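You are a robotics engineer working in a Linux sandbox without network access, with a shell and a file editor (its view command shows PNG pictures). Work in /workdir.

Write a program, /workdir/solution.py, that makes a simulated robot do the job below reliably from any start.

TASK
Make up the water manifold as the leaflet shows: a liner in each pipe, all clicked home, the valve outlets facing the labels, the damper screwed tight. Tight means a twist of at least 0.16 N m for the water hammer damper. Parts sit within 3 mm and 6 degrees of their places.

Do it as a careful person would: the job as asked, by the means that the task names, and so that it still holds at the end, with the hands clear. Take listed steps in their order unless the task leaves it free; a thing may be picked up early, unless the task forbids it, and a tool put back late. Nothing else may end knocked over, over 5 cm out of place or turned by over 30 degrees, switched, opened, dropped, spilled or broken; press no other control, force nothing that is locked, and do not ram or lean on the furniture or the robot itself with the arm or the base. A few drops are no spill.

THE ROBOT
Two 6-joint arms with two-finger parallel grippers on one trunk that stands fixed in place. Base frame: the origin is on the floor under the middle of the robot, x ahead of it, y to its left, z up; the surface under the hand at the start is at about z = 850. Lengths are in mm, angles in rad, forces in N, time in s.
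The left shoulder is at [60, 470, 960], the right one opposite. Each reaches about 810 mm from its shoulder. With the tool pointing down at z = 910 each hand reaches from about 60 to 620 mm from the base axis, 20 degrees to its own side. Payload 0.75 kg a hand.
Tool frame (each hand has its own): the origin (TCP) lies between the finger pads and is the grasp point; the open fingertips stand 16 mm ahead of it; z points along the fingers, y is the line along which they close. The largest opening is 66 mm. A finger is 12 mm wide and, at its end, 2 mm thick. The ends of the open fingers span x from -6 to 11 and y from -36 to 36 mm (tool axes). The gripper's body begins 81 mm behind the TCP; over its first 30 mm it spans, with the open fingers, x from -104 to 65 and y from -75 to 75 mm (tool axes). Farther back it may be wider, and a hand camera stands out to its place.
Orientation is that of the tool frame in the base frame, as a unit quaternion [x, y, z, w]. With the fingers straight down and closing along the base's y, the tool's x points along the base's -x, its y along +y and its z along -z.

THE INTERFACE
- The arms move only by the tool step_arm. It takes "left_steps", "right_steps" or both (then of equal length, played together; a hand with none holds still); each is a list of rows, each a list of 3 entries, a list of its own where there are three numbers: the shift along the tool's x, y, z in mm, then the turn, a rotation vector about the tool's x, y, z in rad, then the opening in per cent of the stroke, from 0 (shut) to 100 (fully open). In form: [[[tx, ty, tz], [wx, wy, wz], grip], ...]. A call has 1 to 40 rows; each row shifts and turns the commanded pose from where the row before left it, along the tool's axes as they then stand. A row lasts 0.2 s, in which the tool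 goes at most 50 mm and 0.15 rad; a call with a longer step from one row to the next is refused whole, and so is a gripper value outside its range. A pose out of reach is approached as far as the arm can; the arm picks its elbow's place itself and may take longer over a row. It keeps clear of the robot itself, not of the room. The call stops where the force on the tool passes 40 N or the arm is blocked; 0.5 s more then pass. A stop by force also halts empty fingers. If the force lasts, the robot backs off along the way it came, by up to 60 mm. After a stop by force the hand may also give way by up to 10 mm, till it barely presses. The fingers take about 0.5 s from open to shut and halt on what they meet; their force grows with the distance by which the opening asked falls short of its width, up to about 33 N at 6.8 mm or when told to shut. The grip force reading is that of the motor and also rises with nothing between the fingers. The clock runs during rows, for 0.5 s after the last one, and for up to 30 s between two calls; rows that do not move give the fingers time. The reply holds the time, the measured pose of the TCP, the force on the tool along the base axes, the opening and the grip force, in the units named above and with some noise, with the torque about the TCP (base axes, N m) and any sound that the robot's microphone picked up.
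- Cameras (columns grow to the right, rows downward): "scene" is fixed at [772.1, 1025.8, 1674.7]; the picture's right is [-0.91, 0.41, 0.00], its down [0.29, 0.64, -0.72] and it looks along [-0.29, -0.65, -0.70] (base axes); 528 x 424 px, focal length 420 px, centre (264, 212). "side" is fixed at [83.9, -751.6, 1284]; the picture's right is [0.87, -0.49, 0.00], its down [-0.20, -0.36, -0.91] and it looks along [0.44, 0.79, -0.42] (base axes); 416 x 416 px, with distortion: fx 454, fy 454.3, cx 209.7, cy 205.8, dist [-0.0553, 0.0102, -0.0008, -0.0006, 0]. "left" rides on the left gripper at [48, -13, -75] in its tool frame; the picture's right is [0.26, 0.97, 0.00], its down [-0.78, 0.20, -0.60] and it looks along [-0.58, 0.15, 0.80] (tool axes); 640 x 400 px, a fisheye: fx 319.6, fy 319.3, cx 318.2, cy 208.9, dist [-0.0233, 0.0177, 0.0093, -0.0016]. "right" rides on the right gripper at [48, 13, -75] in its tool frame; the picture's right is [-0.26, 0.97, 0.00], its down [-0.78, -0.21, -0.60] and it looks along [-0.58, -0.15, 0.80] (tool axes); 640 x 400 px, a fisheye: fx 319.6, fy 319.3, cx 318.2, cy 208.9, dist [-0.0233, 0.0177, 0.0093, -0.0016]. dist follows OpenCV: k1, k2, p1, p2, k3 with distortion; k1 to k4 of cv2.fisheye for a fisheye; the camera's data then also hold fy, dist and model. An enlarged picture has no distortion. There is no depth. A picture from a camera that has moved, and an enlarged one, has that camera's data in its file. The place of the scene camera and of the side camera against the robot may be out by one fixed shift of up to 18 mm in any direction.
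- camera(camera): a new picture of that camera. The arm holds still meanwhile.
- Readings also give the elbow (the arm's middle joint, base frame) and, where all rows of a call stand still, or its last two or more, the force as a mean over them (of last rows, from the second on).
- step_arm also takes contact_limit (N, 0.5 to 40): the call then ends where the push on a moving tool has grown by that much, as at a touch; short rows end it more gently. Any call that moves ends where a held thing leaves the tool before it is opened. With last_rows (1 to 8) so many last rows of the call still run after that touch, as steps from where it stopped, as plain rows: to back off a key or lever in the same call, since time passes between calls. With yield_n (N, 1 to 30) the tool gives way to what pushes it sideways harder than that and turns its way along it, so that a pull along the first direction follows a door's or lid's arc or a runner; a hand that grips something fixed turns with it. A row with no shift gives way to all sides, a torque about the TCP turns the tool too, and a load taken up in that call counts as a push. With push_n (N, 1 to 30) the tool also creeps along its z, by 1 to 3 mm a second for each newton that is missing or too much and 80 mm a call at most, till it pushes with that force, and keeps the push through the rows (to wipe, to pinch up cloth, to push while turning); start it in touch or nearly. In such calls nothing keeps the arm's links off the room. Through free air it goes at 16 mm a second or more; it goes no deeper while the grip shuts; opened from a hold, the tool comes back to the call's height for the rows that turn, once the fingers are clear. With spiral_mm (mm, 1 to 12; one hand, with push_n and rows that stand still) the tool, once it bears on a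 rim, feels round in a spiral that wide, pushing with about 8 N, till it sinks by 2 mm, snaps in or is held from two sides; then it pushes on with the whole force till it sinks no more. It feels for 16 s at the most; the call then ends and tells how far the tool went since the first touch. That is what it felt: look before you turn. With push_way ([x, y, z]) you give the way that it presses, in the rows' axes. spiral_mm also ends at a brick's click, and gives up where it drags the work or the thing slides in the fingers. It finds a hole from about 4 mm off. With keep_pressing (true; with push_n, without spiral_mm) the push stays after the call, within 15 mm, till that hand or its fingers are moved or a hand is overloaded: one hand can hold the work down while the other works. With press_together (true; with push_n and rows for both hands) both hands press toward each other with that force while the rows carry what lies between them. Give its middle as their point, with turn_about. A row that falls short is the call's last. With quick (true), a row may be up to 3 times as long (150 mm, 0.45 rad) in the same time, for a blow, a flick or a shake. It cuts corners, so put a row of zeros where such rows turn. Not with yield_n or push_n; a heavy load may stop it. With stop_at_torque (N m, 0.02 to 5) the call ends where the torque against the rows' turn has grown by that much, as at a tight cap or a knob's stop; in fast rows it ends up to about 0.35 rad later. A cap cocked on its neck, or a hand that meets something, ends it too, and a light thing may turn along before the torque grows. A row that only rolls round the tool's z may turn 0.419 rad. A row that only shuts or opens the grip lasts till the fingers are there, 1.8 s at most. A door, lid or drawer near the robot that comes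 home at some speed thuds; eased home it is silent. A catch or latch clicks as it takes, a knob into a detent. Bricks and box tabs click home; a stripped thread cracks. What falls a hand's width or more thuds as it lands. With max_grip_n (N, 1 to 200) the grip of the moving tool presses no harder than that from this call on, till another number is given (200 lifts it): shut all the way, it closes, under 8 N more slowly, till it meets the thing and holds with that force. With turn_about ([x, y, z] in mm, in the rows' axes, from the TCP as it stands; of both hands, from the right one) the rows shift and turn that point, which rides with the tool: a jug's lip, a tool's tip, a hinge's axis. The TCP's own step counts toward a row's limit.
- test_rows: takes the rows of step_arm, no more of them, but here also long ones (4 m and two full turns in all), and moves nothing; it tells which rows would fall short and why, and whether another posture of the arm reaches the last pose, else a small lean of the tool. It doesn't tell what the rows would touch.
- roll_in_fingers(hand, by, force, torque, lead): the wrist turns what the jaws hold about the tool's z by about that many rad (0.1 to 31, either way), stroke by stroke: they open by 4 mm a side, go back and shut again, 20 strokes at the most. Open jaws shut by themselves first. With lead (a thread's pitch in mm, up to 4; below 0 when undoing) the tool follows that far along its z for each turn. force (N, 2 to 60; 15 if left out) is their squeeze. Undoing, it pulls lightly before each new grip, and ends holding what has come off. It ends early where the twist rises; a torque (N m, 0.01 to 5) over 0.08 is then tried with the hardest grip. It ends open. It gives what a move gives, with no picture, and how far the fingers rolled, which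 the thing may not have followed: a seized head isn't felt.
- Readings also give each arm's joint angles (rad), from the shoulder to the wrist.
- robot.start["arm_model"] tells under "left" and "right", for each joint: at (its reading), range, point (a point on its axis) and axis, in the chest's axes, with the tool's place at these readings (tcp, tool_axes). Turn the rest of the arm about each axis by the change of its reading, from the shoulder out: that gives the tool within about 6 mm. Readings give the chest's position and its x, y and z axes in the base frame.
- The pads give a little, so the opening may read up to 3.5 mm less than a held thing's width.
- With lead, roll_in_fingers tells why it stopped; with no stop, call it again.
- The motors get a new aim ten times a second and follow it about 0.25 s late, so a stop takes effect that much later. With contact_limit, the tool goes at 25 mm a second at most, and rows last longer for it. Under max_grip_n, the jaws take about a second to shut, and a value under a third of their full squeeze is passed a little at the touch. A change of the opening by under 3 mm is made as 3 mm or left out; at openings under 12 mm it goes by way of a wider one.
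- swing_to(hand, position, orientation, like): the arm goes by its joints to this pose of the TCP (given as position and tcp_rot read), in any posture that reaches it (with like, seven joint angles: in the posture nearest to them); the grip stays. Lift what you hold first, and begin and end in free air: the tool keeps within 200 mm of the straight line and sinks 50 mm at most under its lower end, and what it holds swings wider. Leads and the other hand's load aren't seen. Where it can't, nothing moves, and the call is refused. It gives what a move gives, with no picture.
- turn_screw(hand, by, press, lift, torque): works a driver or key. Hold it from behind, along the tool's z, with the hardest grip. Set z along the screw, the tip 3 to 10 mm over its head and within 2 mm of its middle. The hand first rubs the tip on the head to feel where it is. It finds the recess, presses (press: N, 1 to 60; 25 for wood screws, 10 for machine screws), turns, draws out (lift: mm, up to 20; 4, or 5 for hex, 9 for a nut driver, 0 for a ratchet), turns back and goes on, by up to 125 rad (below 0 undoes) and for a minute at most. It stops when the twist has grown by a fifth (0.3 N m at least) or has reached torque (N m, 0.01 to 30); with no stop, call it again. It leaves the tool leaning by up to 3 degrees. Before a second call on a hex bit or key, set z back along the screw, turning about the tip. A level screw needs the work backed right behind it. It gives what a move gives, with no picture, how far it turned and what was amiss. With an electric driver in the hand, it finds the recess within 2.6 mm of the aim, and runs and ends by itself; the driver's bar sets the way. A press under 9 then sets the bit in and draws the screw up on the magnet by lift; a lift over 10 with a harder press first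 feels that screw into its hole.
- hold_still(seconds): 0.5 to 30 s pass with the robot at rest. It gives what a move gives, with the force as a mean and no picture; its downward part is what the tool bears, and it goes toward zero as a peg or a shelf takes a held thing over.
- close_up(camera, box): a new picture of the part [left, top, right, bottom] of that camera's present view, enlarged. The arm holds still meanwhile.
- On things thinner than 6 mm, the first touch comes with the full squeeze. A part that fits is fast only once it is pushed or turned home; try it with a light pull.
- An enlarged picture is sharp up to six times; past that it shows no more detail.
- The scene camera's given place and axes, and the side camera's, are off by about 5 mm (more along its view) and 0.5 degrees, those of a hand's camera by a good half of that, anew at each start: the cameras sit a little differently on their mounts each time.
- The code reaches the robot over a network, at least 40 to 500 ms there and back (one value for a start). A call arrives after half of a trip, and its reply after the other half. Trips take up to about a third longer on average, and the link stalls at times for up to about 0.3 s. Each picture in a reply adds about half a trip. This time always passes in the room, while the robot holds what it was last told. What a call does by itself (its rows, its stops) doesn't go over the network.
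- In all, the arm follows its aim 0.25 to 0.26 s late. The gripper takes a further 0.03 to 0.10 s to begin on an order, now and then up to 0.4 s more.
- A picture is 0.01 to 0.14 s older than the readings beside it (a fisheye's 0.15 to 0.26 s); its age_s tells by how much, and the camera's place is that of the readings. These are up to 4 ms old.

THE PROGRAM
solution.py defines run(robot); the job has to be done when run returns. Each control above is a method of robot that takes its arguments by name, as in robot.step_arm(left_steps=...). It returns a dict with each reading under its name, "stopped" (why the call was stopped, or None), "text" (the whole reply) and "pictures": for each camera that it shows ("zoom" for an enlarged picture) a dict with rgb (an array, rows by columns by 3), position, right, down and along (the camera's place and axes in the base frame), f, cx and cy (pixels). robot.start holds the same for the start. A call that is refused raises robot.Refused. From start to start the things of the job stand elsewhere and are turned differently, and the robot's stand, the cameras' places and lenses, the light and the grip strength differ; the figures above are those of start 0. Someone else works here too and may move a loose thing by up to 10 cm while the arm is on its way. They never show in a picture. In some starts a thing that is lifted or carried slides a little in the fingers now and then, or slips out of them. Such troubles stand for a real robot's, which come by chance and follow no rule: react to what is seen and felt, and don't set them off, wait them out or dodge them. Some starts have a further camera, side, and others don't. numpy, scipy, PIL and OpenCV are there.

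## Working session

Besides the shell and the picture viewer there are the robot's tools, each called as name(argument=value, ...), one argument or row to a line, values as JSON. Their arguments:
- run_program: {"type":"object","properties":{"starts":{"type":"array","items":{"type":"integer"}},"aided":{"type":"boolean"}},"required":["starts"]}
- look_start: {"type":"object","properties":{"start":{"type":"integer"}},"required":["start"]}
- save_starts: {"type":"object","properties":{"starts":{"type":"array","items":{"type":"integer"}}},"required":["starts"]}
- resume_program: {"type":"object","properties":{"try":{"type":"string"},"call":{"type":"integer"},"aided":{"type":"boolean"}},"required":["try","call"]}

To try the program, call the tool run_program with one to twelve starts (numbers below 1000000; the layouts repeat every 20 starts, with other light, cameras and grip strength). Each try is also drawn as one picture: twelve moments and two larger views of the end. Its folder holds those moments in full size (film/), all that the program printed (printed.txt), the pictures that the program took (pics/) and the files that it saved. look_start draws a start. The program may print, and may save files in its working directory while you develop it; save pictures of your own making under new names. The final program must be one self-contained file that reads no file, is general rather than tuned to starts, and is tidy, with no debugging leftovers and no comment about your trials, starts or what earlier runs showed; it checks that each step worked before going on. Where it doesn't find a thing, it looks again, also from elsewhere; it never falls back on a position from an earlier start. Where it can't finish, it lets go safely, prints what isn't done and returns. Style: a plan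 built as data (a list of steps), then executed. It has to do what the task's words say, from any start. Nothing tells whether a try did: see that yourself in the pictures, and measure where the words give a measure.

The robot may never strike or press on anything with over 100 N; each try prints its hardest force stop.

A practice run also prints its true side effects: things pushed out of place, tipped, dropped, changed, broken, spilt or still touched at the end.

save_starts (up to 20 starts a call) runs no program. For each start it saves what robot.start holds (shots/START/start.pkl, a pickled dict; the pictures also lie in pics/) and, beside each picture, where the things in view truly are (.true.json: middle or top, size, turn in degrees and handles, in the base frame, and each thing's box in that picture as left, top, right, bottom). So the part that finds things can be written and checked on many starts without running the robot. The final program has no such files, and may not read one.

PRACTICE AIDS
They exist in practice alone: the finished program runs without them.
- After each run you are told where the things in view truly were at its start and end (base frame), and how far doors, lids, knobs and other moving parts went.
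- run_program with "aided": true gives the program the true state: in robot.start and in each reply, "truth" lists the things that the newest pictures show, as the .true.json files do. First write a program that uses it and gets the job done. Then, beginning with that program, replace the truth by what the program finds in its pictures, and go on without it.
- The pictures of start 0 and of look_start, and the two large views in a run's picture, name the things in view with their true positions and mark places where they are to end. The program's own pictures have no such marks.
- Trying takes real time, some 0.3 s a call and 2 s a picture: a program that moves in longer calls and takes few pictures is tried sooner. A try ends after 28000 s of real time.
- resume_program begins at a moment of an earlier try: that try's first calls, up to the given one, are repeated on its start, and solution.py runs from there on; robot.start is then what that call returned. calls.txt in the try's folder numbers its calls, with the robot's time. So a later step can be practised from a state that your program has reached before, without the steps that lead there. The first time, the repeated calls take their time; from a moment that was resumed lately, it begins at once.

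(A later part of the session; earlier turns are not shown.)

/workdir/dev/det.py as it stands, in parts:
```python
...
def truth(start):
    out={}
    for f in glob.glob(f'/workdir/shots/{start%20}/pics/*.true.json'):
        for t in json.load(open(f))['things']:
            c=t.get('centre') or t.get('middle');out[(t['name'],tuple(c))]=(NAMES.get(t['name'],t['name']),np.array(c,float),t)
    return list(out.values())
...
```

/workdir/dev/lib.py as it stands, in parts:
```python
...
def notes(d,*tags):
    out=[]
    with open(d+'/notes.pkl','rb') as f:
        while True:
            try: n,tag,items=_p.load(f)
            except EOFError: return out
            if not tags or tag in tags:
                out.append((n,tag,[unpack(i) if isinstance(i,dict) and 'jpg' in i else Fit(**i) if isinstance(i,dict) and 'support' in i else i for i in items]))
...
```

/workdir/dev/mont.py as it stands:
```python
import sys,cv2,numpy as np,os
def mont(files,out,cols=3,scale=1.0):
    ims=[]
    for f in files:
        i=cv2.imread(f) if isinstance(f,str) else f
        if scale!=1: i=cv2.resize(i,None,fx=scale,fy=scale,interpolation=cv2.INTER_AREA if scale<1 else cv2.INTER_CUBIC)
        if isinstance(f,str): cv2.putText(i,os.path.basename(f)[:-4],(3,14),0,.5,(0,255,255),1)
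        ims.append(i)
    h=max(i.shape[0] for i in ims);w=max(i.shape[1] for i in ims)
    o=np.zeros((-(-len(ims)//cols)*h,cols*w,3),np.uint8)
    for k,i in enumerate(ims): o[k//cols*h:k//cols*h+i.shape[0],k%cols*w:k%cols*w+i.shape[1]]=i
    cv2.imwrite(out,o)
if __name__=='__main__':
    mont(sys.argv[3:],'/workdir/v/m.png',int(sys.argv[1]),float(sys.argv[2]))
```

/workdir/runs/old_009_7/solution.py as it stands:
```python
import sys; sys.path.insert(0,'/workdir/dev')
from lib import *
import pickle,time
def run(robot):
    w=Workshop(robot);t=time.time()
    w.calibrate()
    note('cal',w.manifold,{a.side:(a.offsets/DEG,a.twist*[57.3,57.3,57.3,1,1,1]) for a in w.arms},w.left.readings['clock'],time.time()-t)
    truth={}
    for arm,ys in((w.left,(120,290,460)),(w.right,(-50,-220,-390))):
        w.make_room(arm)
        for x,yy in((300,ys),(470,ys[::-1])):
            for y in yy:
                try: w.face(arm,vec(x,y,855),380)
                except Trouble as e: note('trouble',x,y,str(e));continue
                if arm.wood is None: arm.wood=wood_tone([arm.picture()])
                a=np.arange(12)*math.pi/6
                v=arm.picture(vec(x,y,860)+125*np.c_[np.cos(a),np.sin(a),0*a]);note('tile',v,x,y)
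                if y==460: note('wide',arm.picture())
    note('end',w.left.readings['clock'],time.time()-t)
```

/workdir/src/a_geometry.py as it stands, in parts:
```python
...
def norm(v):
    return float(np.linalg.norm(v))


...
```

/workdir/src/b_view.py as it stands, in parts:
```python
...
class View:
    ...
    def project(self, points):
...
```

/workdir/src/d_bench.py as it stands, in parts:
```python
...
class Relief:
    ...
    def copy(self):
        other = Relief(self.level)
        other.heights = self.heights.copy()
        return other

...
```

```bash
cd /workdir && cat dev/exp.py; cat dev/det.py dev/det2.py dev/show.py; cat solution.py
```

```text
"""helpers for physics experiments on start 0"""
from lib import *
@dataclass(eq=False)
class Thing:
    kind:str; pose:np.ndarray; holder:object=None; seat:np.ndarray=None; port:str=None
    def __post_init__(s): s.shape=SHAPES[s.kind]
import lib; lib.Thing=Thing
def setup(robot):
    w=Workshop(robot)
    w.manifold=frame(turn(Z*-4.3*DEG),[322.7,146.0,850.5])
    for a,o,t in((w.left,[0.92,0.13,-0.51,-2.59,1.88,-1.53],[-0.11,-0.42,-0.23,-0.15,-1.67,-1.88]),(w.right,[1.45,0.38,-0.22,-3.24,0.46,3.52],[0.01,-0.15,0.01,-3.43,0.52,-0.49])):
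        a.offsets=vec(*o)*DEG;a.twist=vec(*t)*[DEG,DEG,DEG,1,1,1];a.wood=vec(5.25,.3,.5)
    w.fixtures=Relief(850.5)
    L=frame(turn(Z*4.5*DEG),[248.5,440.5,850])
    for x in range(0,152,4): w.fixtures.add_slab(carry(L,[(x,0,0),(x+8,0,0),(x+8,440,0),(x,440,0)]),850+x*268/148+8)
    w.fixtures.add_slab(carry(w.manifold,[(-15,-165,0),(15,-165,0),(15,165,0),(-15,165,0)]),925)
    def up(k,x,y,z=0): w.things.append(Thing(k,frame(None,[x,y,850.5+z])))
    def ly(k,x,y,hd,roll=0):
        sh=SHAPES[k];R=turn(Z*hd*DEG)@turn(Y*math.pi/2)@turn(Z*roll*DEG);w.things.append(Thing(k,frame(R,vec(x,y,850.5+sh.radius)-R[:,2]*sh.length/2)))
    up('long pipe',396,403,6);up('short pipe',352,403,6);up('short pipe',308,403,6)
    for p in((410,156),(405,259),(503,159),(464,165)): up('liner',*p)
    up('blue wheel',414,95);up('green wheel',320,-373);up('yellow wheel',304,-86)
    ly('valve',376,-298,8,90);ly('valve',280,-192,-19,90);ly('stop end',387,-374,16);ly('damper',375,-188,-44)
    return w
def settle(arm,goal,tol=.5,tries=6,log=True):
    for i in range(tries):
        e=to_twist(inverse(arm.pose)@goal)
        if log: note('settle',i,goal[:3,3]-arm.pose[:3,3],e[:3]/DEG)
        if norm(e[3:])<tol and norm(e[:3])<.8*DEG: break
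        arm.play([e])
def top_grasp(t,at,yaw,lean=0):
    """tool pose over an upright thing"""
    return frame(turn(Z*yaw)@turn(Y*lean)@DOWN,carry(t.pose,Z*at))
def look_fit(arm,t,prior,reach=6,shape=None,tag='look'):
    shape=shape or t.shape
    v=arm.picture(carry(t.pose,shape.skin[0][::9]),reach+3)
    f=fit_edges([v],shape,t.pose,prior,reach,1.5);note(tag,v,f,t.kind,tw(inverse(t.pose)@f.pose));return f
def pick(w,arm,t,G,width,back=45,force=None):
    w.make_room(arm)
    arm.grip=100*min(66,width+16)/66
    rel=inverse(t.pose)@G
    w.travel(arm,arm.reach(shifted(G,Z*back-G[:3,0]*12)))
    f=look_fit(arm,t,spread((.3,.3,5) if t.pose[2,2]>.9 else 3,(6,6,2) if t.pose[2,2]>.9 else 6))
    d=carry(f.pose,rel[:3,3])-G[:3,3];t.pose=f.pose
    G=shifted(G,d) if t.pose[2,2]>.9 else f.pose@rel
    arm.glide(shifted(G,Z*22));settle(arm,shifted(G,Z*22),1,3)
    arm.glide(G,12);settle(arm,G,1,3)
    arm.set_opening(0,**({'max_grip_n':force} if force else {}))
    t.holder=arm;arm.held=t;t.seat=inverse(arm.pose)@t.pose;note('gripped',t.kind,arm.opening,arm.read('grasp_force'),tw(t.seat))
def in_hand(arm):
    t=arm.held;t.pose=arm.pose@t.seat
    f=look_fit(arm,t,spread(3,2),2,t.shape.aloft(),'in hand');t.seat=inverse(arm.pose)@f.pose;note('seat',t.seat[:3,3],t.seat[:3,2]);return f
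def truth(arm,kind):
    r=arm.call('camera',camera='scene')
    note('truth',[(x['name'],x.get('middle'),x.get('size')) for x in r['truth'] if kind in x['name']])
STIFF=vec(43,265,227,10,37,10)*1000
def give(arm,point,force):
    """row that makes the arm push with this force at the point without moving"""
    q=arm.joints;T,ax,pt=arm.chain.links(q)
    return to_twist(inverse(T)@arm.chain.pose(q+np.cross(ax,point-pt)@force/STIFF))
def heard(r): return [l for l in r['text'].split('\n') if l.startswith('heard')]
def enter(arm,G,tip,tol=.6,depth=4):
    """G: tool pose with the tip (tool axes) at the mouth"""
    mouth=carry(G,tip);waits=0;arm.glide(shifted(G,Z*8),20);blocked=0
    for i in range(30):
        off=carry(arm.pose,tip)-mouth;F=arm.read('contact_force');note('enter',off,F,to_twist(inverse(arm.pose)@G)[:3]/DEG)
        if off[2]<-depth: return True
        if F[2]>9: return False
        step=2.2
        if -.5<off[2]<3.5 and norm(off[:2])>tol and waits<6: step=0;waits+=1
        e=to_twist(inverse(arm.pose)@shifted(G,Z*off[2]))*(.8 if off[2]>-1 else .3)
        arm.play([e+np.r_[0,0,0,arm.pose[:3,:3].T@(-Z*step)]])
def press(arm,G,tip,top=36,step=5):
    mouth=carry(G,tip)
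    for i in range(16):
        p=carry(arm.pose,tip);F=arm.read('contact_force')
        if F[2]>top-2: return False
        e=to_twist(inverse(arm.pose)@shifted(G,Z*(p-mouth)[2]))*.3
        r=arm.play([e+give(arm,p,-Z*min(step,top-F[2]))]);note('press',carry(arm.pose,tip)-mouth,arm.read('contact_force'),to_twist(inverse(arm.pose)@G)[:3]/DEG,heard(r),bool(r['stopped']))
        if heard(r): return True
        if r['stopped']: return False
def relax(arm,tip):
    F=arm.read('contact_force')
    arm.play([give(arm,carry(arm.pose,tip),Z*(F[2]+1))]);note('relax',arm.read('contact_force'))
def upright(t,yaw,P):
    R=turn(Z*yaw)@DOWN;R=turn_onto(R@t.seat[:3,2],Z)@R
    return frame(R,P-R@t.seat[:3,3])
def top_push(a,top,yaw,width=0,x=1.7):
    G=frame(turn(Z*yaw)@DOWN);tip=vec(x,0,16);G[:3,3]=top-G[:3,:3]@tip
    a.glide(shifted(a.pose,Z*(G[2,3]+10-a.pose[2,3])));a.set_opening(width);enter(a,G,tip,.8,0);ok=press(a,G,tip);relax(a,tip);return ok
from scipy.spatial import cKDTree
def side_grasp(t,at):
    """vertical tool over a lying thing, camera toward its top"""
    ax=t.pose[:3,2];P=carry(t.pose,Z*at);P[2]=max(P[2],850.5+18.5)
    return frame(turn(Z*(heading(ax)+math.pi))@DOWN,P)
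def hand_over(w,t,at,width,spins):
    g,k=w.right,w.left;best=None;relief=w.relief().grown(15)
    giver=inverse(t.seat)
    for spin in spins:
        taker=frame(turn(Z*spin)@DOWN,Z*at)
        gap=cKDTree(carry(giver,hand_points(g.opening+14))).query(carry(taker,hand_points(width+14)))[0].min()
        for x,y,z,yaw,tilt in itertools.product((270,320),(-50,0,50),(1000,1050),range(50,131,20),(35,45,55,65)):
            R=turn(Z*yaw*DEG)@turn(-Y*tilt*DEG)@turn(Z*math.pi)@DOWN
            H=frame(R@t.seat[:3,:3],(x,y,z))
            qs=[g.reach(H@giver),k.reach(H@taker),k.reach(H@frame(None,Z*60)@taker),g.reach(H@giver@frame(None,-Z*50))]
            if any(q is None for q in qs) or min(w.clearance(a,q,relief) for a,q in zip((g,k,k,g),qs))<20: continue
            cost=sum(abs(q[4]-1.2)+.3*abs(q[3])+.1*abs(q[5])+max(0,.9-q[2]) for q in qs)
            if best is None or cost<best[0]: best=(cost,H,taker,qs,gap,(x,y,z,yaw,tilt,spin))
    cost,H,taker,qs,gap,par=best;note('meet',cost,gap,par,qs[0],qs[1])
    w.travel(g,qs[0]);in_hand(g);t.pose=g.pose@t.seat
    k.grip=100*(width+16)/66
    far=t.pose@frame(None,Z*60)@taker
    w.travel(k,k.reach(far))
    f=look_fit(k,t,spread(2,4),6,t.shape.aloft(),'taker');t.pose=f.pose
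    G=t.pose@taker
    k.glide(t.pose@frame(None,Z*25)@taker);settle(k,t.pose@frame(None,Z*25)@taker,1.2,3);k.glide(G,12);settle(k,G,1.2,3)
    note('pic',k.picture());k.call('camera',camera='side')
    k.set_opening(0);note('both',k.opening,k.read('contact_force'),g.read('contact_force'))
    t.seat=inverse(k.pose)@t.pose;t.holder=k;k.held=t;g.held=None
    g.set_opening(g.opening+16);g.glide(g.pose@frame(None,-Z*55));w.make_room(k)
    in_hand(k)
def fit_on(w,a,t,base,z,yaw,depth,exact=False):
    P=carry(base.pose,Z*z)
    def goal(P):
        if exact: return frame(turn(Z*(heading(w.manifold[:3,0])+math.pi)),P)@inverse(t.seat)
        return upright(t,yaw,P)
    G=goal(P);w.travel(a,a.reach(shifted(G,Z*25-G[:3,0]*20)));in_hand(a)
    v=a.picture(circle(P,20));v.screens=[(t.shape,a.pose@t.seat)]
    f=fit_edges([v],base.shape,base.pose,spread(.3,(3,3,.7)),4,1.5);note('target',v,f,base.kind,tw(inverse(base.pose)@f.pose))
    P=carry(f.pose,Z*z);G=goal(P);tip=t.seat[:3,3]
    ok=enter(a,G,tip,.7);note('pic',a.picture(circle(P,26)))
    if ok:
        a.glide(shifted(G,-Z*(depth-2)),10);ok=press(a,G,tip,33)
    t.pose=a.pose@t.seat;relax(a,tip);a.set_opening(a.opening+16);a.held=t.holder=None;a.glide(shifted(a.pose,Z*45))
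    look_fit(a,t,spread(2,3),4,t.shape.aloft())
    return ok
import sys,json,glob,time,pickle;sys.path.insert(0,'/workdir/dev')
from lib import *
from mont import mont
NAMES={'pipe liner':'liner','appliance valve':'valve','blue handwheel':'blue wheel','green handwheel':'green wheel','yellow handwheel':'yellow wheel'}
def truth(start):
    out={}
    for f in glob.glob(f'/workdir/shots/{start%20}/pics/*.true.json'):
        for t in json.load(open(f))['things']:
            c=t.get('centre') or t.get('middle');out[(t['name'],tuple(c))]=(NAMES.get(t['name'],t['name']),np.array(c,float),t)
    return list(out.values())
def tiles(d):
    vs=[it[0] for n,t,it in notes(d,'tile')]
    for side in('left','right'):
        w=wood_tone([v for v in vs if v.arm.side==side])
        for v in vs:
            if v.arm.side==side: v.arm.wood=w
    return vs
if __name__=='__main__':
    d=sys.argv[1];st=int(d.split('start')[1]);T=truth(st);vs=tiles(d);ims=[];good={};bad=[]
    t0=time.time()
    for i,v in enumerate(vs):
        ss=sight_parts(v,list(RESTS),850.5);im=v.rgb[:,:,::-1].copy()
        for s in sorted(ss,key=lambda s:s.quality):
            m=[j for j,t in enumerate(T) if t[0]==s.kind and norm(t[1][:2]-s.middle[:2])<16]
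            txt=f'{i}:{s.colour:.2f}*{s.support:.2f}/{angle(s.pose[:3,2],Z)/DEG:.0f}'
            if m: good.setdefault(m[0],[]).append(txt)
            else: bad.append((s.quality,s.kind,txt,s.middle.round()))
            overlay(v,SHAPES[s.kind],s.pose,im,(0,255,0) if m else (255,0,255))
            cv2.putText(im,f'{s.kind[:7]} {s.quality:.2f}',tuple(int(x) for x in v.project(s.middle)+(10,np.random.uniform(-25,25))),0,.6,(0,120,0) if m else (255,0,255),2)
        ims.append(im)
    print('time',time.time()-t0)
    for j,t in enumerate(T): print(t[0],t[1],good.get(j))
    for b in sorted(bad,key=lambda b:-b[0])[:14]: print('  other %.2f'%b[0],*b[1:])
    mont(ims,'/workdir/v/m.png',4,.62)
import sys;sys.path.insert(0,'/workdir/dev')
from det import *
def load(d):
    N=notes(d,'wide','cal');M=N[0][2][0];ws=[it[0] for n,t,it in N[1:]]
    g=np.mgrid[190:420:6,M[1,3]+200:M[1,3]+480:6].reshape(2,-1).T
    L=find_leaflet(ws,np.c_[g,np.full(len(g),M[2,3])]);vs=tiles(d);arms={}
    for v in vs: v.screens=[(MANIFOLD.board,M),(MANIFOLD.body,M),(LEAFLET,L.pose)];v.arm=arms.setdefault(v.arm.side,v.arm)
    return M,L,vs
if __name__=='__main__':
  for d in sys.argv[1:]:
    st=int(d.split('start')[1]);T=truth(st);M,L,vs=load(d);t0=time.time()
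    ss=[s for v in vs for s in sight_parts(v,list(RESTS),M[2,3])];t1=time.time()
    things,rest=agreed(ss,[]);print(d,f'leaflet {L.support:.2f}',L.pose[:3,3],f'time {t1-t0:.0f} {time.time()-t1:.0f}',len(ss))
    used=set();line=[]
    for t in sorted(things,key=lambda t:t.kind):
        m=[j for j,x in enumerate(T) if x[0]==t.kind and norm(x[1][:2]-t.middle[:2])<18];used|=set(m)
        line.append(f"{'' if m or t.kind=='damper' else '!!'}{t.kind} {t.quality:.2f}/{angle(t.pose[:3,2],Z)/DEG:.0f}/{t.middle[2]-T[m[0]][1][2]:.0f}" if m else f"??{t.kind} {t.quality:.2f}/{angle(t.pose[:3,2],Z)/DEG:.0f} {t.middle.round()}")
    print('  ',' | '.join(line));print('   MISSED',[(x[0],x[1]) for j,x in enumerate(T) if j not in used and 'manif' not in x[0]])
    print('   rest',[(s.kind,f'{s.colour:.2f}*{s.support:.2f}',s.middle.round().tolist()) for s in sorted(rest,key=lambda s:-s.quality)[:4]])
"""show.py RUN n n n ... : montage of noted views with their fits"""
import sys;sys.path.insert(0,'/workdir/dev')
from lib import *
from mont import mont
d=sys.argv[1];sel=sys.argv[4:];outs=[]
for n,tag,it in notes(d):
    if (str(n) in sel or tag in sel) and it and isinstance(it[0],View):
        v=it[0];im=v.rgb[:,:,::-1].copy()
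        if len(it)>1 and isinstance(it[1],Fit) and it[1].pose is not None:
            k=it[2] if len(it)>2 and isinstance(it[2],str) else None
            sh=SHAPES.get(k) or globals().get('OTHER',{}).get(k) or (MANIFOLD.collet if tag=='port' else MANIFOLD)
            im=overlay(v,sh,it[1].pose,im)
        cv2.putText(im,f'{n} {tag}',(5,25),0,.9,(0,255,255),2);outs.append(im)
mont(outs,'/workdir/v/m.png',int(sys.argv[2]),float(sys.argv[3]))
import sys; sys.path.insert(0,'/workdir/dev')
from lib import *
def run(robot):
    w=Workshop(robot)
    w.calibrate()
    note('cal',w.manifold,{a.side:(a.offsets/DEG,a.twist*[57.3,57.3,57.3,1,1,1]) for a in w.arms},w.left.readings['clock'])
    ys=np.arange(w.manifold[1,3]+330,-500,-120)
    for arm,yy in((w.left,ys[ys>-40]),(w.right,ys[ys<=-40])):
        w.make_room(arm)
        for i,x in enumerate((280,400,520)):
            for y in yy[::(-1)**i]:
                try: w.face(arm,vec(x,y,855),380)
                except Trouble as e: note('trouble',x,y,str(e));continue
                if arm.wood is None: arm.wood=wood_tone([arm.picture()])
                note('tile',arm.picture(circle(vec(x,y,860),125)),x,y)
                if y>w.manifold[1,3]+150 and i==0: note('wide',arm.picture())
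```

```bash
cd /workdir && (time python3 dev/det2.py runs/021_start7 runs/021_start8 > /tmp/a.txt 2>&1 &  python3 dev/det2.py runs/021_start5 runs/021_start16 > /tmp/b.txt 2>&1; wait); cat /tmp/a.txt /tmp/b.txt
```

```text
runs/021_start7 leaflet 0.67 [236.1  452.51 850.15] time 63 0 156
   blue wheel 0.80/0/2 | green wheel 0.85/1/2 | liner 0.86/0/2 | liner 0.79/1/2 | liner 0.71/0/2 | liner 0.56/86/2 | long pipe 0.60/2/1 | pipe stub 0.67/91/2 | short pipe 0.69/1/13 | short pipe 0.64/1/1 | stop end 0.81/89/3 | valve 0.82/90/3 | valve 0.82/90/3 | valve 0.59/0/1 | yellow wheel 0.53/1/2
   MISSED []
   rest [('liner', '0.77*0.84', [671.0, 406.0, 857.0]), ('long pipe', '0.90*0.56', [191.0, -140.0, 858.0]), ('long pipe', '0.88*0.56', [191.0, -151.0, 858.0]), ('damper', '0.84*0.54', [402.0, -407.0, 867.0])]
runs/021_start8 leaflet 0.82 [230.14 412.92 851.78] time 67 0 150
   blue wheel 0.73/0/2 | ??damper 0.51/91 [ 387. -376.  868.] | green wheel 0.75/2/2 | liner 0.85/0/2 | liner 0.84/1/2 | liner 0.82/1/2 | long pipe 0.56/0/1 | pipe stub 0.73/90/2 | short pipe 0.68/1/1 | short pipe 0.44/0/1 | stop end 0.79/89/3 | valve 0.81/90/3 | valve 0.81/90/3 | valve 0.66/0/1 | yellow wheel 0.77/0/2
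   MISSED [('liner', array([229., 216., 863.]))]
   rest [('liner', '1.00*0.84', [233.0, 217.0, 866.0]), ('liner', '0.65*0.60', [506.0, -556.0, 858.0]), ('short pipe', '0.64*0.60', [682.0, -255.0, 864.0]), ('short pipe', '0.51*0.74', [682.0, -267.0, 865.0])]
runs/021_start5 leaflet 0.85 [252.53 455.75 853.96] time 64 0 192
   blue wheel 0.70/0/2 | ??damper 0.59/91 [282. -74. 868.] | green wheel 0.74/1/2 | liner 0.90/1/2 | liner 0.90/1/2 | liner 0.88/1/2 | liner 0.88/1/2 | long pipe 0.53/0/1 | pipe stub 0.69/91/2 | short pipe 0.83/1/1 | short pipe 0.75/1/1 | stop end 0.90/89/2 | valve 0.85/89/2 | valve 0.83/90/2 | valve 0.75/90/2 | yellow wheel 0.83/0/2
   MISSED []
   rest [('short pipe', '0.89*0.70', [672.0, -186.0, 864.0]), ('short pipe', '0.80*0.70', [671.0, -195.0, 865.0]), ('short pipe', '0.81*0.68', [671.0, -205.0, 864.0]), ('short pipe', '0.71*0.66', [672.0, -211.0, 864.0])]
runs/021_start16 leaflet 0.84 [280.18 549.84 849.54] time 70 0 177
   blue wheel 0.76/1/0 | ??damper 0.55/91 [ 446. -106.  866.] | green wheel 0.80/1/0 | liner 0.82/0/0 | liner 0.79/1/0 | liner 0.78/0/0 | liner 0.77/1/0 | ??liner 0.49/86 [ 551. -455.  874.] | pipe stub 0.53/2/-1 | short pipe 0.63/1/-1 | short pipe 0.57/0/-1 | stop end 0.88/90/1 | valve 0.84/91/1 | valve 0.76/90/1 | valve 0.74/90/1 | yellow wheel 0.85/0/0
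   MISSED [('long pipe', array([446., 503., 920.]))]
   rest [('long pipe', '0.99*0.81', [448.0, 507.0, 928.0]), ('long pipe', '0.90*0.80', [448.0, 506.0, 929.0]), ('short pipe', '0.91*0.57', [465.0, 519.0, 902.0]), ('liner', '0.86*0.50', [562.0, -416.0, 856.0])]
real	2m13.307s
user	2m11.760s
sys	0m0.661s
```

View /workdir/start0/pics/000_scene.png

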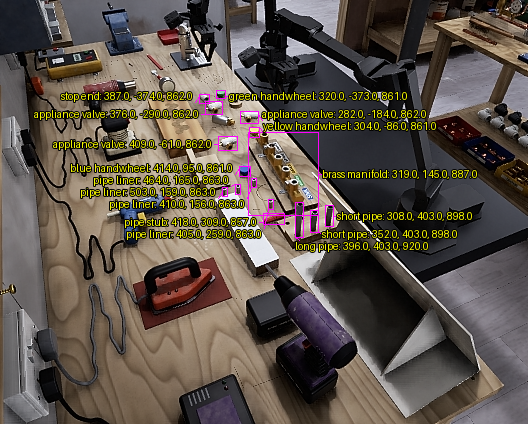

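```bash
cd /workdir && ls runs; ls runs/020_start0 | head -20; grep -l "13.5" runs/*/solution.py 2>/dev/null; python3 - <<'E'
import sys;sys.path.insert(0,'/workdir/dev')
from det import *
for s in range(20):
    T=truth(s)
    print(s,[(t[0],t[1].astype(int).tolist()) for t in T if ('pipe' in t[0]) or (t[0]=='liner' and t[1][2]>865)])
E
```

```text
002_start2
003_start1
004_start0
005_start0
006_start0
006_start9
007_start0
008_start0
009_start11
009_start13
009_start14
009_start17
009_start19
009_start2
010_start0
011_start0
012_start0
013_start0
014_start0
015_start0
016_start0
017_start0
018_start0
019_start0
020_start0
021_start16
021_start5
021_start7
021_start8
old_009_7
calls.txt
film
film.png
moves.txt
notes.pkl
notes.txt
printed.txt
solution.py
0 [('short pipe', [352, 403, 898]), ('long pipe', [396, 403, 920]), ('short pipe', [308, 403, 898]), ('pipe stub', [418, 309, 857])]
1 [('short pipe', [336, 452, 898]), ('long pipe', [380, 453, 920]), ('short pipe', [292, 451, 898]), ('pipe stub', [428, 280, 857])]
2 [('short pipe', [430, 475, 898]), ('long pipe', [474, 470, 920]), ('short pipe', [386, 481, 898]), ('pipe stub', [340, 398, 857])]
3 [('short pipe', [448, 492, 898]), ('long pipe', [492, 489, 920]), ('short pipe', [404, 495, 898]), ('pipe stub', [541, 510, 857])]
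4 []
5 [('short pipe', [352, 403, 898]), ('long pipe', [396, 403, 920]), ('short pipe', [308, 403, 898]), ('pipe stub', [257, 439, 857])]
6 [('short pipe', [352, 503, 898]), ('long pipe', [396, 503, 920]), ('short pipe', [308, 503, 898]), ('pipe stub', [444, 459, 857])]
7 [('short pipe', [374, 405, 898]), ('long pipe', [417, 413, 920]), ('short pipe', [331, 398, 898]), ('pipe stub', [428, 191, 857])]
8 [('short pipe', [347, 361, 898]), ('long pipe', [391, 355, 920]), ('short pipe', [303, 367, 898]), ('pipe stub', [436, 150, 857])]
9 [('short pipe', [352, 403, 898]), ('long pipe', [396, 403, 920]), ('short pipe', [308, 403, 898]), ('pipe stub', [439, 346, 857])]
10 [('short pipe', [344, 406, 898]), ('long pipe', [388, 407, 920]), ('short pipe', [300, 406, 898]), ('pipe stub', [249, 247, 857])]
11 [('short pipe', [344, 358, 898]), ('long pipe', [388, 362, 920]), ('short pipe', [300, 355, 898]), ('pipe stub', [410, 229, 857])]
12 [('liner', [376, 350, 869]), ('short pipe', [421, 406, 898]), ('long pipe', [465, 405, 920]), ('short pipe', [377, 406, 898]), ('pipe stub', [308, 295, 857])]
13 [('short pipe', [333, 353, 898]), ('long pipe', [377, 356, 920]), ('short pipe', [289, 350, 898]), ('pipe stub', [249, 195, 857])]
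14 [('liner', [392, 399, 869]), ('short pipe', [347, 454, 898]), ('long pipe', [391, 455, 920]), ('short pipe', [303, 453, 898]), ('pipe stub', [259, 452, 885])]
15 [('short pipe', [348, 561, 898]), ('long pipe', [392, 561, 920]), ('short pipe', [304, 561, 898]), ('pipe stub', [431, 403, 857])]
16 [('short pipe', [402, 503, 898]), ('long pipe', [446, 503, 920]), ('short pipe', [358, 503, 898]), ('pipe stub', [314, 503, 885])]
17 [('short pipe', [419, 391, 898]), ('long pipe', [463, 390, 920]), ('short pipe', [375, 392, 898]), ('pipe stub', [485, 76, 857])]
18 [('short pipe', [340, 343, 898]), ('long pipe', [384, 341, 920]), ('short pipe', [296, 345, 898]), ('pipe stub', [249, 233, 857])]
19 [('liner', [384, 396, 869]), ('short pipe', [389, 451, 898]), ('long pipe', [432, 448, 920]), ('short pipe', [345, 455, 898]), ('pipe stub', [297, 265, 857])]
```

```bash
cd /workdir && cat runs/020_start0/solution.py; grep -h "OTHER\|74" runs/01[5-9]_start0/solution.py | head -20; python3 - <<'E'
import sys;sys.path.insert(0,'/workdir/dev')
from det import *
ims=[]
for d,p in (('runs/009_start14',(370,420,860)),('runs/009_start19',(384,420,860)),('runs/021_start16',(380,500,860))):
    vs=[it[0] for n,t,it in notes(d,'tile')]
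    vs.sort(key=lambda v:norm(v.project(vec(*p))-v.size/2))
    ims+= [v.rgb[:,:,::-1].copy() for v in vs[:2]]
mont(ims,'/workdir/v/m.png',3,.8)
E
```

```text
import sys; sys.path.insert(0,'/workdir/dev')
from exp import *
def run(robot):
    w=restore(robot,'/workdir/runs/017_start0/cp_in.pkl');a=w.left;r=w.right;t=a.held
    q0=a.joints[5];cmd=0
    def step(d):
        nonlocal cmd;cmd+=d
        rr=a.play([np.r_[0,0,d,0,0,0]]+[np.zeros(6)]*2);T=a.read('torque')
        note('s',f'{cmd:.3f} {q0-a.joints[5]:.3f}',T[2],f'{-a.pose[:3,2]@T:.3f}',heard(rr));return -a.pose[:3,2]@T
    for i in range(25):
        if step(.05)>.3: break
    for i in range(10): step(-.015)
    for i in range(22): step(.025)
    for i in range(6): step(-.02)
    a.set_opening(50)
    P=carry(w.manifold,(0,-120,74));G=upright(t,-30*DEG,P)
    P=carry(f.pose,(0,-120,74));note('pic',a.picture(circle(P,20)))
    P=carry(w.manifold,(0,-120,74))
    P=carry(w.manifold,(0,-120,74))
```

View /workdir/v/m.png

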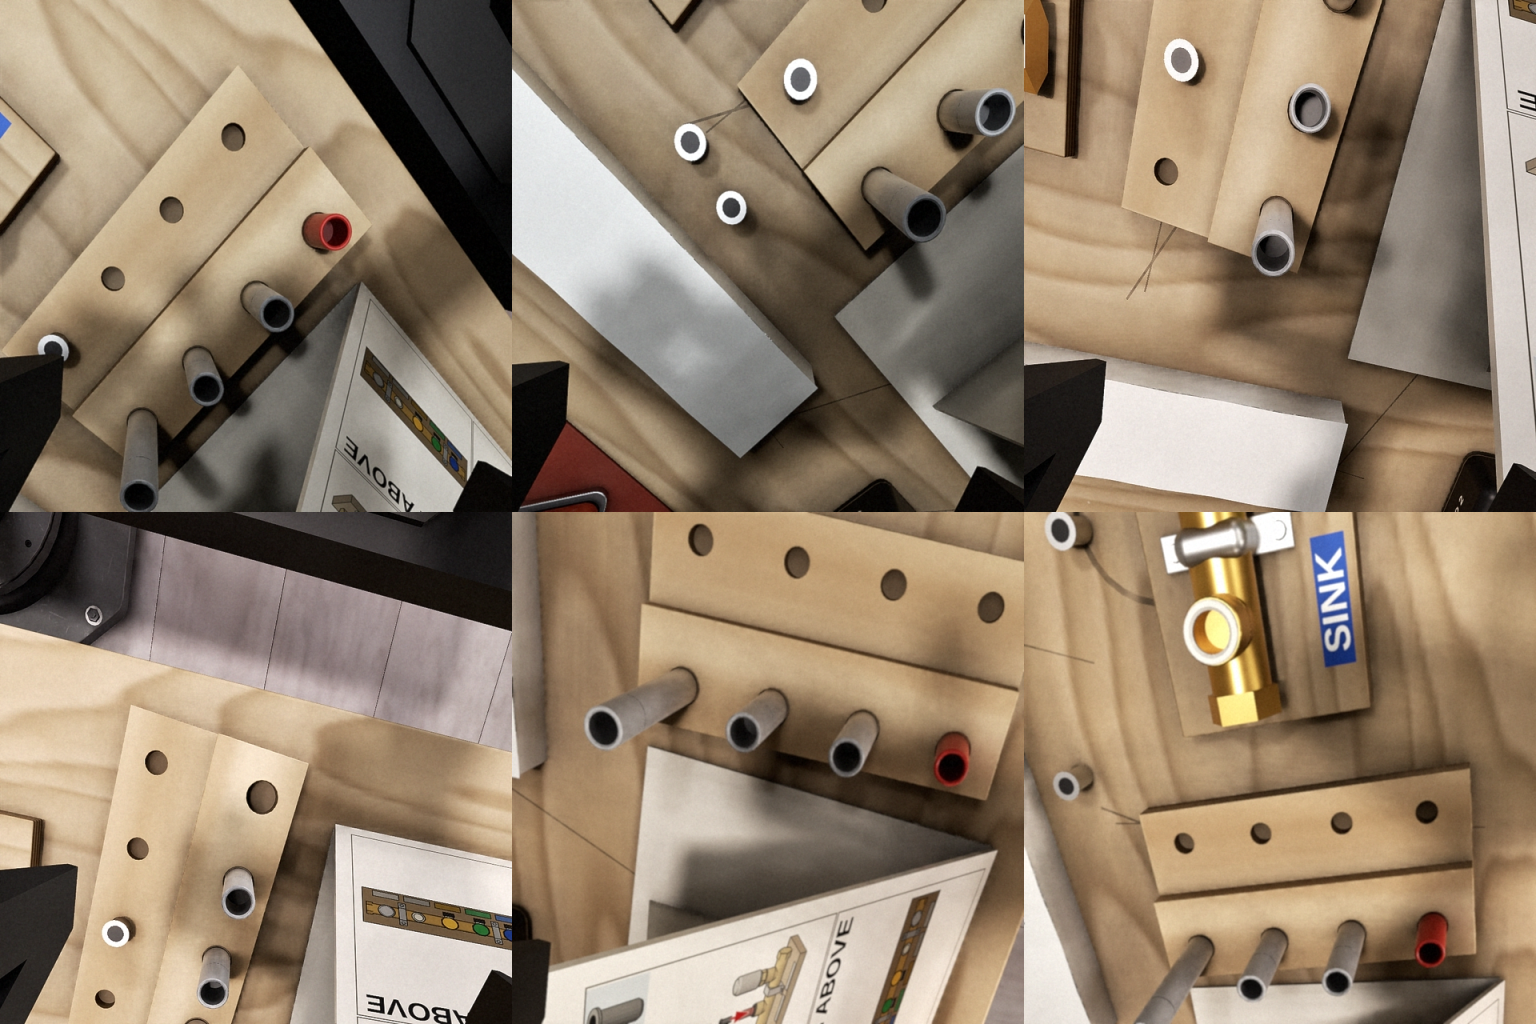

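```bash
cd /workdir && cat runs/016_start0/solution.py; cat runs/017_start0/solution.py; tail -5 runs/017_start0/moves.txt | cut -c1-420; grep -n "rack" -r runs/02[01]*/printed.txt | head
```

```text
import sys; sys.path.insert(0,'/workdir/dev')
from exp import *
def run(robot):
    w=restore(robot,'/workdir/runs/015_start0/cp_lined.pkl');a=w.left;r=w.right;pipe=w.things[0]
    t=w.things[10]
    pick(w,r,t,side_grasp(t,11),26);r.glide(shifted(r.pose,Z*50),15);in_hand(r)
    checkpoint(w,'picked')
    hand_over(w,t,42,25,(0,math.pi))
    checkpoint(w,'handed')
    fit_on(w,a,t,pipe,129.7,0,22,True);valve=t
    checkpoint(w,'valve')
    t=w.things[7]
    pick(w,a,t,top_grasp(t,24,-30*DEG),33);a.glide(shifted(a.pose,Z*50),15);in_hand(a)
    fit_on(w,a,t,valve,61.3,-30*DEG,8)
    checkpoint(w,'wheel')
import sys; sys.path.insert(0,'/workdir/dev')
from exp import *
def run(robot):
    w=setup(robot);a=w.left;r=w.right
    t=w.things[13];t.pose=shifted(t.pose,vec(-3,-3,0))
    pick(w,r,t,side_grasp(t,36),31);r.glide(shifted(r.pose,Z*50),15);in_hand(r)
    ax=t.seat[:3,:3].T@Y
    hand_over(w,t,70,31,(heading(ax),heading(ax)+math.pi))
    P=carry(w.manifold,(0,-120,74));G=upright(t,-30*DEG,P)
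    w.travel(a,a.reach(shifted(G,Z*25-G[:3,0]*25)));in_hand(a)
    v=a.picture(carry(w.manifold,[(x,y,z) for x,z in((-55,18),(15,75)) for y in(-140,-40)]));v.screens=[(t.shape,a.pose@t.seat)]
    f=fit_edges([v],MANIFOLD,w.manifold,spread(.2,(2,2,1)),4,1.5);note('man',v,f,tw(inverse(w.manifold)@f.pose))
    P=carry(f.pose,(0,-120,74));note('pic',a.picture(circle(P,20)))
    w.G=G=upright(t,-30*DEG,P);tip=t.seat[:3,3];checkpoint(w,'hover')
    enter(a,G,tip,.6,14);checkpoint(w,'in');note('pic',a.picture(circle(P,30)))
    for i in range(5):
        rr=a.call('roll_in_fingers',hand='left',by=6.3,force=25,torque=.2,lead=1.5);note('roll',carry(a.pose,tip)-P,a.read('contact_force'),a.read('torque'))
        f=look_fit(a,Thing('damper',frame(None,P-Z*6)),spread(1,(2,2,6)),4,t.shape.aloft())
43 left roll_in_fingers {'hand': 'left', 'by': 6.3, 'force': 25, 'torque': 0.2, 'lead': 1.5} 0 t 122.1 [309.25  20.78 986.75] F [0.6, -2.1, 2.6] op 66.0 0.1  fingers rolled: 3.84 | strokes: 5
45 left roll_in_fingers {'hand': 'left', 'by': 6.3, 'force': 25, 'torque': 0.2, 'lead': 1.5} 0 t 161.2 [ 312.46   24.48 1029.68] F [0.6, -1.5, -0.1] op 66.0 0.1 STOP the force on the tool changed by as much as was asked; the commanded pose is now the measured one stopped: the force on the tool changed by as much as was asked; the commanded pose is now the measured one | fingers rolled: 0.017 | strokes: 1
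47 left roll_in_fingers {'hand': 'left', 'by': 6.3, 'force': 25, 'torque': 0.2, 'lead': 1.5} 0 t 165.2 [ 312.37   24.59 1029.97] F [3.8, -5.1, 1.4] op 0.0 23.5 STOP the jaws are shut, and hold nothing fingers rolled: 0.0 | strokes: 0 | stopped: the jaws are shut, and hold nothing
49 left roll_in_fingers {'hand': 'left', 'by': 6.3, 'force': 25, 'torque': 0.2, 'lead': 1.5} 0 t 167.7 [ 312.25   24.55 1030.17] F [4.5, -5.8, 2.4] op 0.0 23.3 STOP the jaws are shut, and hold nothing fingers rolled: 0.0 | strokes: 0 | stopped: the jaws are shut, and hold nothing
51 left roll_in_fingers {'hand': 'left', 'by': 6.3, 'force': 25, 'torque': 0.2, 'lead': 1.5} 0 t 170.3 [ 312.16   24.59 1030.46] F [2.9, -5.1, 1.0] op 0.0 24.0 STOP the jaws are shut, and hold nothing fingers rolled: 0.0 | strokes: 0 | stopped: the jaws are shut, and hold nothing
```

```bash
cd /workdir && for r in 011 012 013 014; do echo "== $r"; cat runs/${r}_start0/solution.py | cut -c1-260; done; grep -h "STOP" runs/01*/moves.txt | cut -c1-400 | head -8
```

```text
== 011
import sys; sys.path.insert(0,'/workdir/dev')
from exp import *
def run(robot):
    w=restore(robot,'/workdir/runs/010_start0/cp_hover.pkl');a=w.left;G=w.G;R=G[:3,:3];t=a.held
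    def up(d,n=1,**o):
        r=a.play([np.r_[0,0,0,R.T@vec(0,0,d)]]*n,**o);note('z',d,n,o,a.pose[:3,3]-G[:3,3],a.read('contact_force'),r['stopped'],[k for k in r if 'sound' in k or 'hear' in k]);return r
    print(robot.start['text'])
    for i in range(8): r=up(-3);print(r['text'][-150:] if i else r['text'])
    P=carry(G@t.seat,vec(0,0,0));note('pic',a.picture(circle(P,20)))
    r=up(0,5,push_n=30);print(r['text'])
    note('pic',a.picture(circle(P,20)))
    for i in range(8): up(3)
    note('pic',a.picture(circle(P,20)))
== 012
import sys; sys.path.insert(0,'/workdir/dev')
from exp import *
def run(robot):
    w=restore(robot,'/workdir/runs/010_start0/cp_hover.pkl');a=w.left;G=w.G;R=G[:3,:3];t=a.held
    def up(d,n=1,**o):
        r=a.play([np.r_[0,0,0,a.pose[:3,:3].T@vec(0,0,d)]]*n,**o);note('z',d,n,o,a.pose[:3,3]-G[:3,3],a.read('contact_force'),r['stopped'],[k for k in r if 'sound' in k or 'hear' in k]);return r
    P=carry(G@t.seat,vec(0,0,0))
    r=up(0,3,push_n=25,spiral_mm=3)
    note('pic',a.picture(circle(P,20)))
    r=up(0,5,push_n=30,yield_n=2)
    note('pic',a.picture(circle(P,20)))
    for i in range(9): up(5)
    note('pic',a.picture(circle(P,20)))
    for i in range(4): up(-5)
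    a.set_opening(30)
== 013
import sys; sys.path.insert(0,'/workdir/dev')
from exp import *
def run(robot):
    w=restore(robot,'/workdir/runs/010_start0/cp_hover.pkl');a=w.left;G=w.G;R=G[:3,:3];t=a.held;a.held=None;a.grip=45
    P=carry(G@t.seat,vec(0,0,0));t.pose=frame(None,P-Z*21)
    f=look_fit(a,t,spread(1,3),5);top=carry(f.pose,Z*128);note('top',top-P)
    a.set_opening(0)
    G=frame(turn(Z*-30*DEG)@DOWN);G[:3,3]=top-G[:3,:3]@vec(1.7,0,16)
    def up(d,n=1,**o):
        r=a.play([np.r_[0,0,0,a.pose[:3,:3].T@vec(0,0,d)]]*n,**o);note('z',d,n,o,a.pose[:3,3]-G[:3,3],a.read('contact_force'),r['stopped']);return r
    a.glide(shifted(G,Z*8));settle(a,shifted(G,Z*4),.5,5,False)
    checkpoint(w,'top')
    note('pic',a.picture(circle(top,15)))
    for i in range(20):
        if up(-3)['stopped']: break
    note('pic',a.picture(circle(top,15)))
    note('pic',a.picture(circle(P,20)))
    a.glide(shifted(G,Z*30));a.set_opening(30)
== 014
import sys; sys.path.insert(0,'/workdir/dev')
from exp import *
def run(robot):
    w=setup(robot);a=w.left;log=[]
    for P in ((330,200,1000),(300,20,960)):
        w.travel(a,a.reach(frame(turn(Z*-30*DEG)@DOWN,P)))
        q0=a.told_joints;cmd=np.zeros(6)
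        for d in [1]*8+[-1]*14+[1]*14+[-4,4,-4,4,-8,8]:
            dq=d*vec(1,1,1,2,2,2)*.12*DEG
            q=a.told_joints;a.play([to_twist(inverse(a.chain.pose(q))@a.chain.pose(q+dq))]);cmd+=dq
            T,ax,pt=a.chain.links(a.told_joints);F=vec(*a.read('contact_force'));tq=vec(*a.read('torque'))
            log.append(np.r_[cmd/DEG,(a.told_joints-q0)/DEG,np.cross(ax,T[:3,3]-pt)@F/1000+ax@tq])
    np.save('fric.npy',log)
29 left step_arm {} 1 t 42.5 [ 328.54  201.85 1021.35] F [-1.1, -0.1, 4.3] op 13.6 33.0 STOP stopped in row 1 (left hand): the force on the tool passed its limit at 40 N (the readings are from after the stop); the commanded pose is now the measured one stops so far: 1, the hardest at 40 N | stopped in row 1 (left hand): the force on the tool passed its limit at 40 N (the readings are from after th
47 left step_arm {} 1 t 60.6 [ 326.76  202.33 1048.68] F [0.8, -0.8, 4.2] op 0.0 0.1 STOP stopped in row 1 (left hand): the force on the tool passed its limit at 40 N (the readings are from after the stop); the commanded pose is now the measured one stopped in row 1 (left hand): the force on the tool passed its limit at 40 N (the readings are from after the stop); the commanded pose is now the mea
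45 left roll_in_fingers {'hand': 'left', 'by': 6.3, 'force': 25, 'torque': 0.2, 'lead': 1.5} 0 t 161.2 [ 312.46   24.48 1029.68] F [0.6, -1.5, -0.1] op 66.0 0.1 STOP the force on the tool changed by as much as was asked; the commanded pose is now the measured one stopped: the force on the tool changed by as much as was asked; the commanded pose is now the measured one | fingers rolled: 0.017 | str
47 left roll_in_fingers {'hand': 'left', 'by': 6.3, 'force': 25, 'torque': 0.2, 'lead': 1.5} 0 t 165.2 [ 312.37   24.59 1029.97] F [3.8, -5.1, 1.4] op 0.0 23.5 STOP the jaws are shut, and hold nothing fingers rolled: 0.0 | strokes: 0 | stopped: the jaws are shut, and hold nothing
49 left roll_in_fingers {'hand': 'left', 'by': 6.3, 'force': 25, 'torque': 0.2, 'lead': 1.5} 0 t 167.7 [ 312.25   24.55 1030.17] F [4.5, -5.8, 2.4] op 0.0 23.3 STOP the jaws are shut, and hold nothing fingers rolled: 0.0 | strokes: 0 | stopped: the jaws are shut, and hold nothing
51 left roll_in_fingers {'hand': 'left', 'by': 6.3, 'force': 25, 'torque': 0.2, 'lead': 1.5} 0 t 170.3 [ 312.16   24.59 1030.46] F [2.9, -5.1, 1.0] op 0.0 24.0 STOP the jaws are shut, and hold nothing fingers rolled: 0.0 | strokes: 0 | stopped: the jaws are shut, and hold nothing
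126 left step_arm {'stop_at_torque': 0.2} 5 t 175.8 [311.02  25.66 979.74] F [-3.6, 5.6, 0.4] op 30.8 32.9 STOP stopped in row 4 (left hand): the torque grew by the amount asked; the commanded pose is now the measured one stopped in row 4 (left hand): the torque grew by the amount asked; the commanded pose is now the measured one
```

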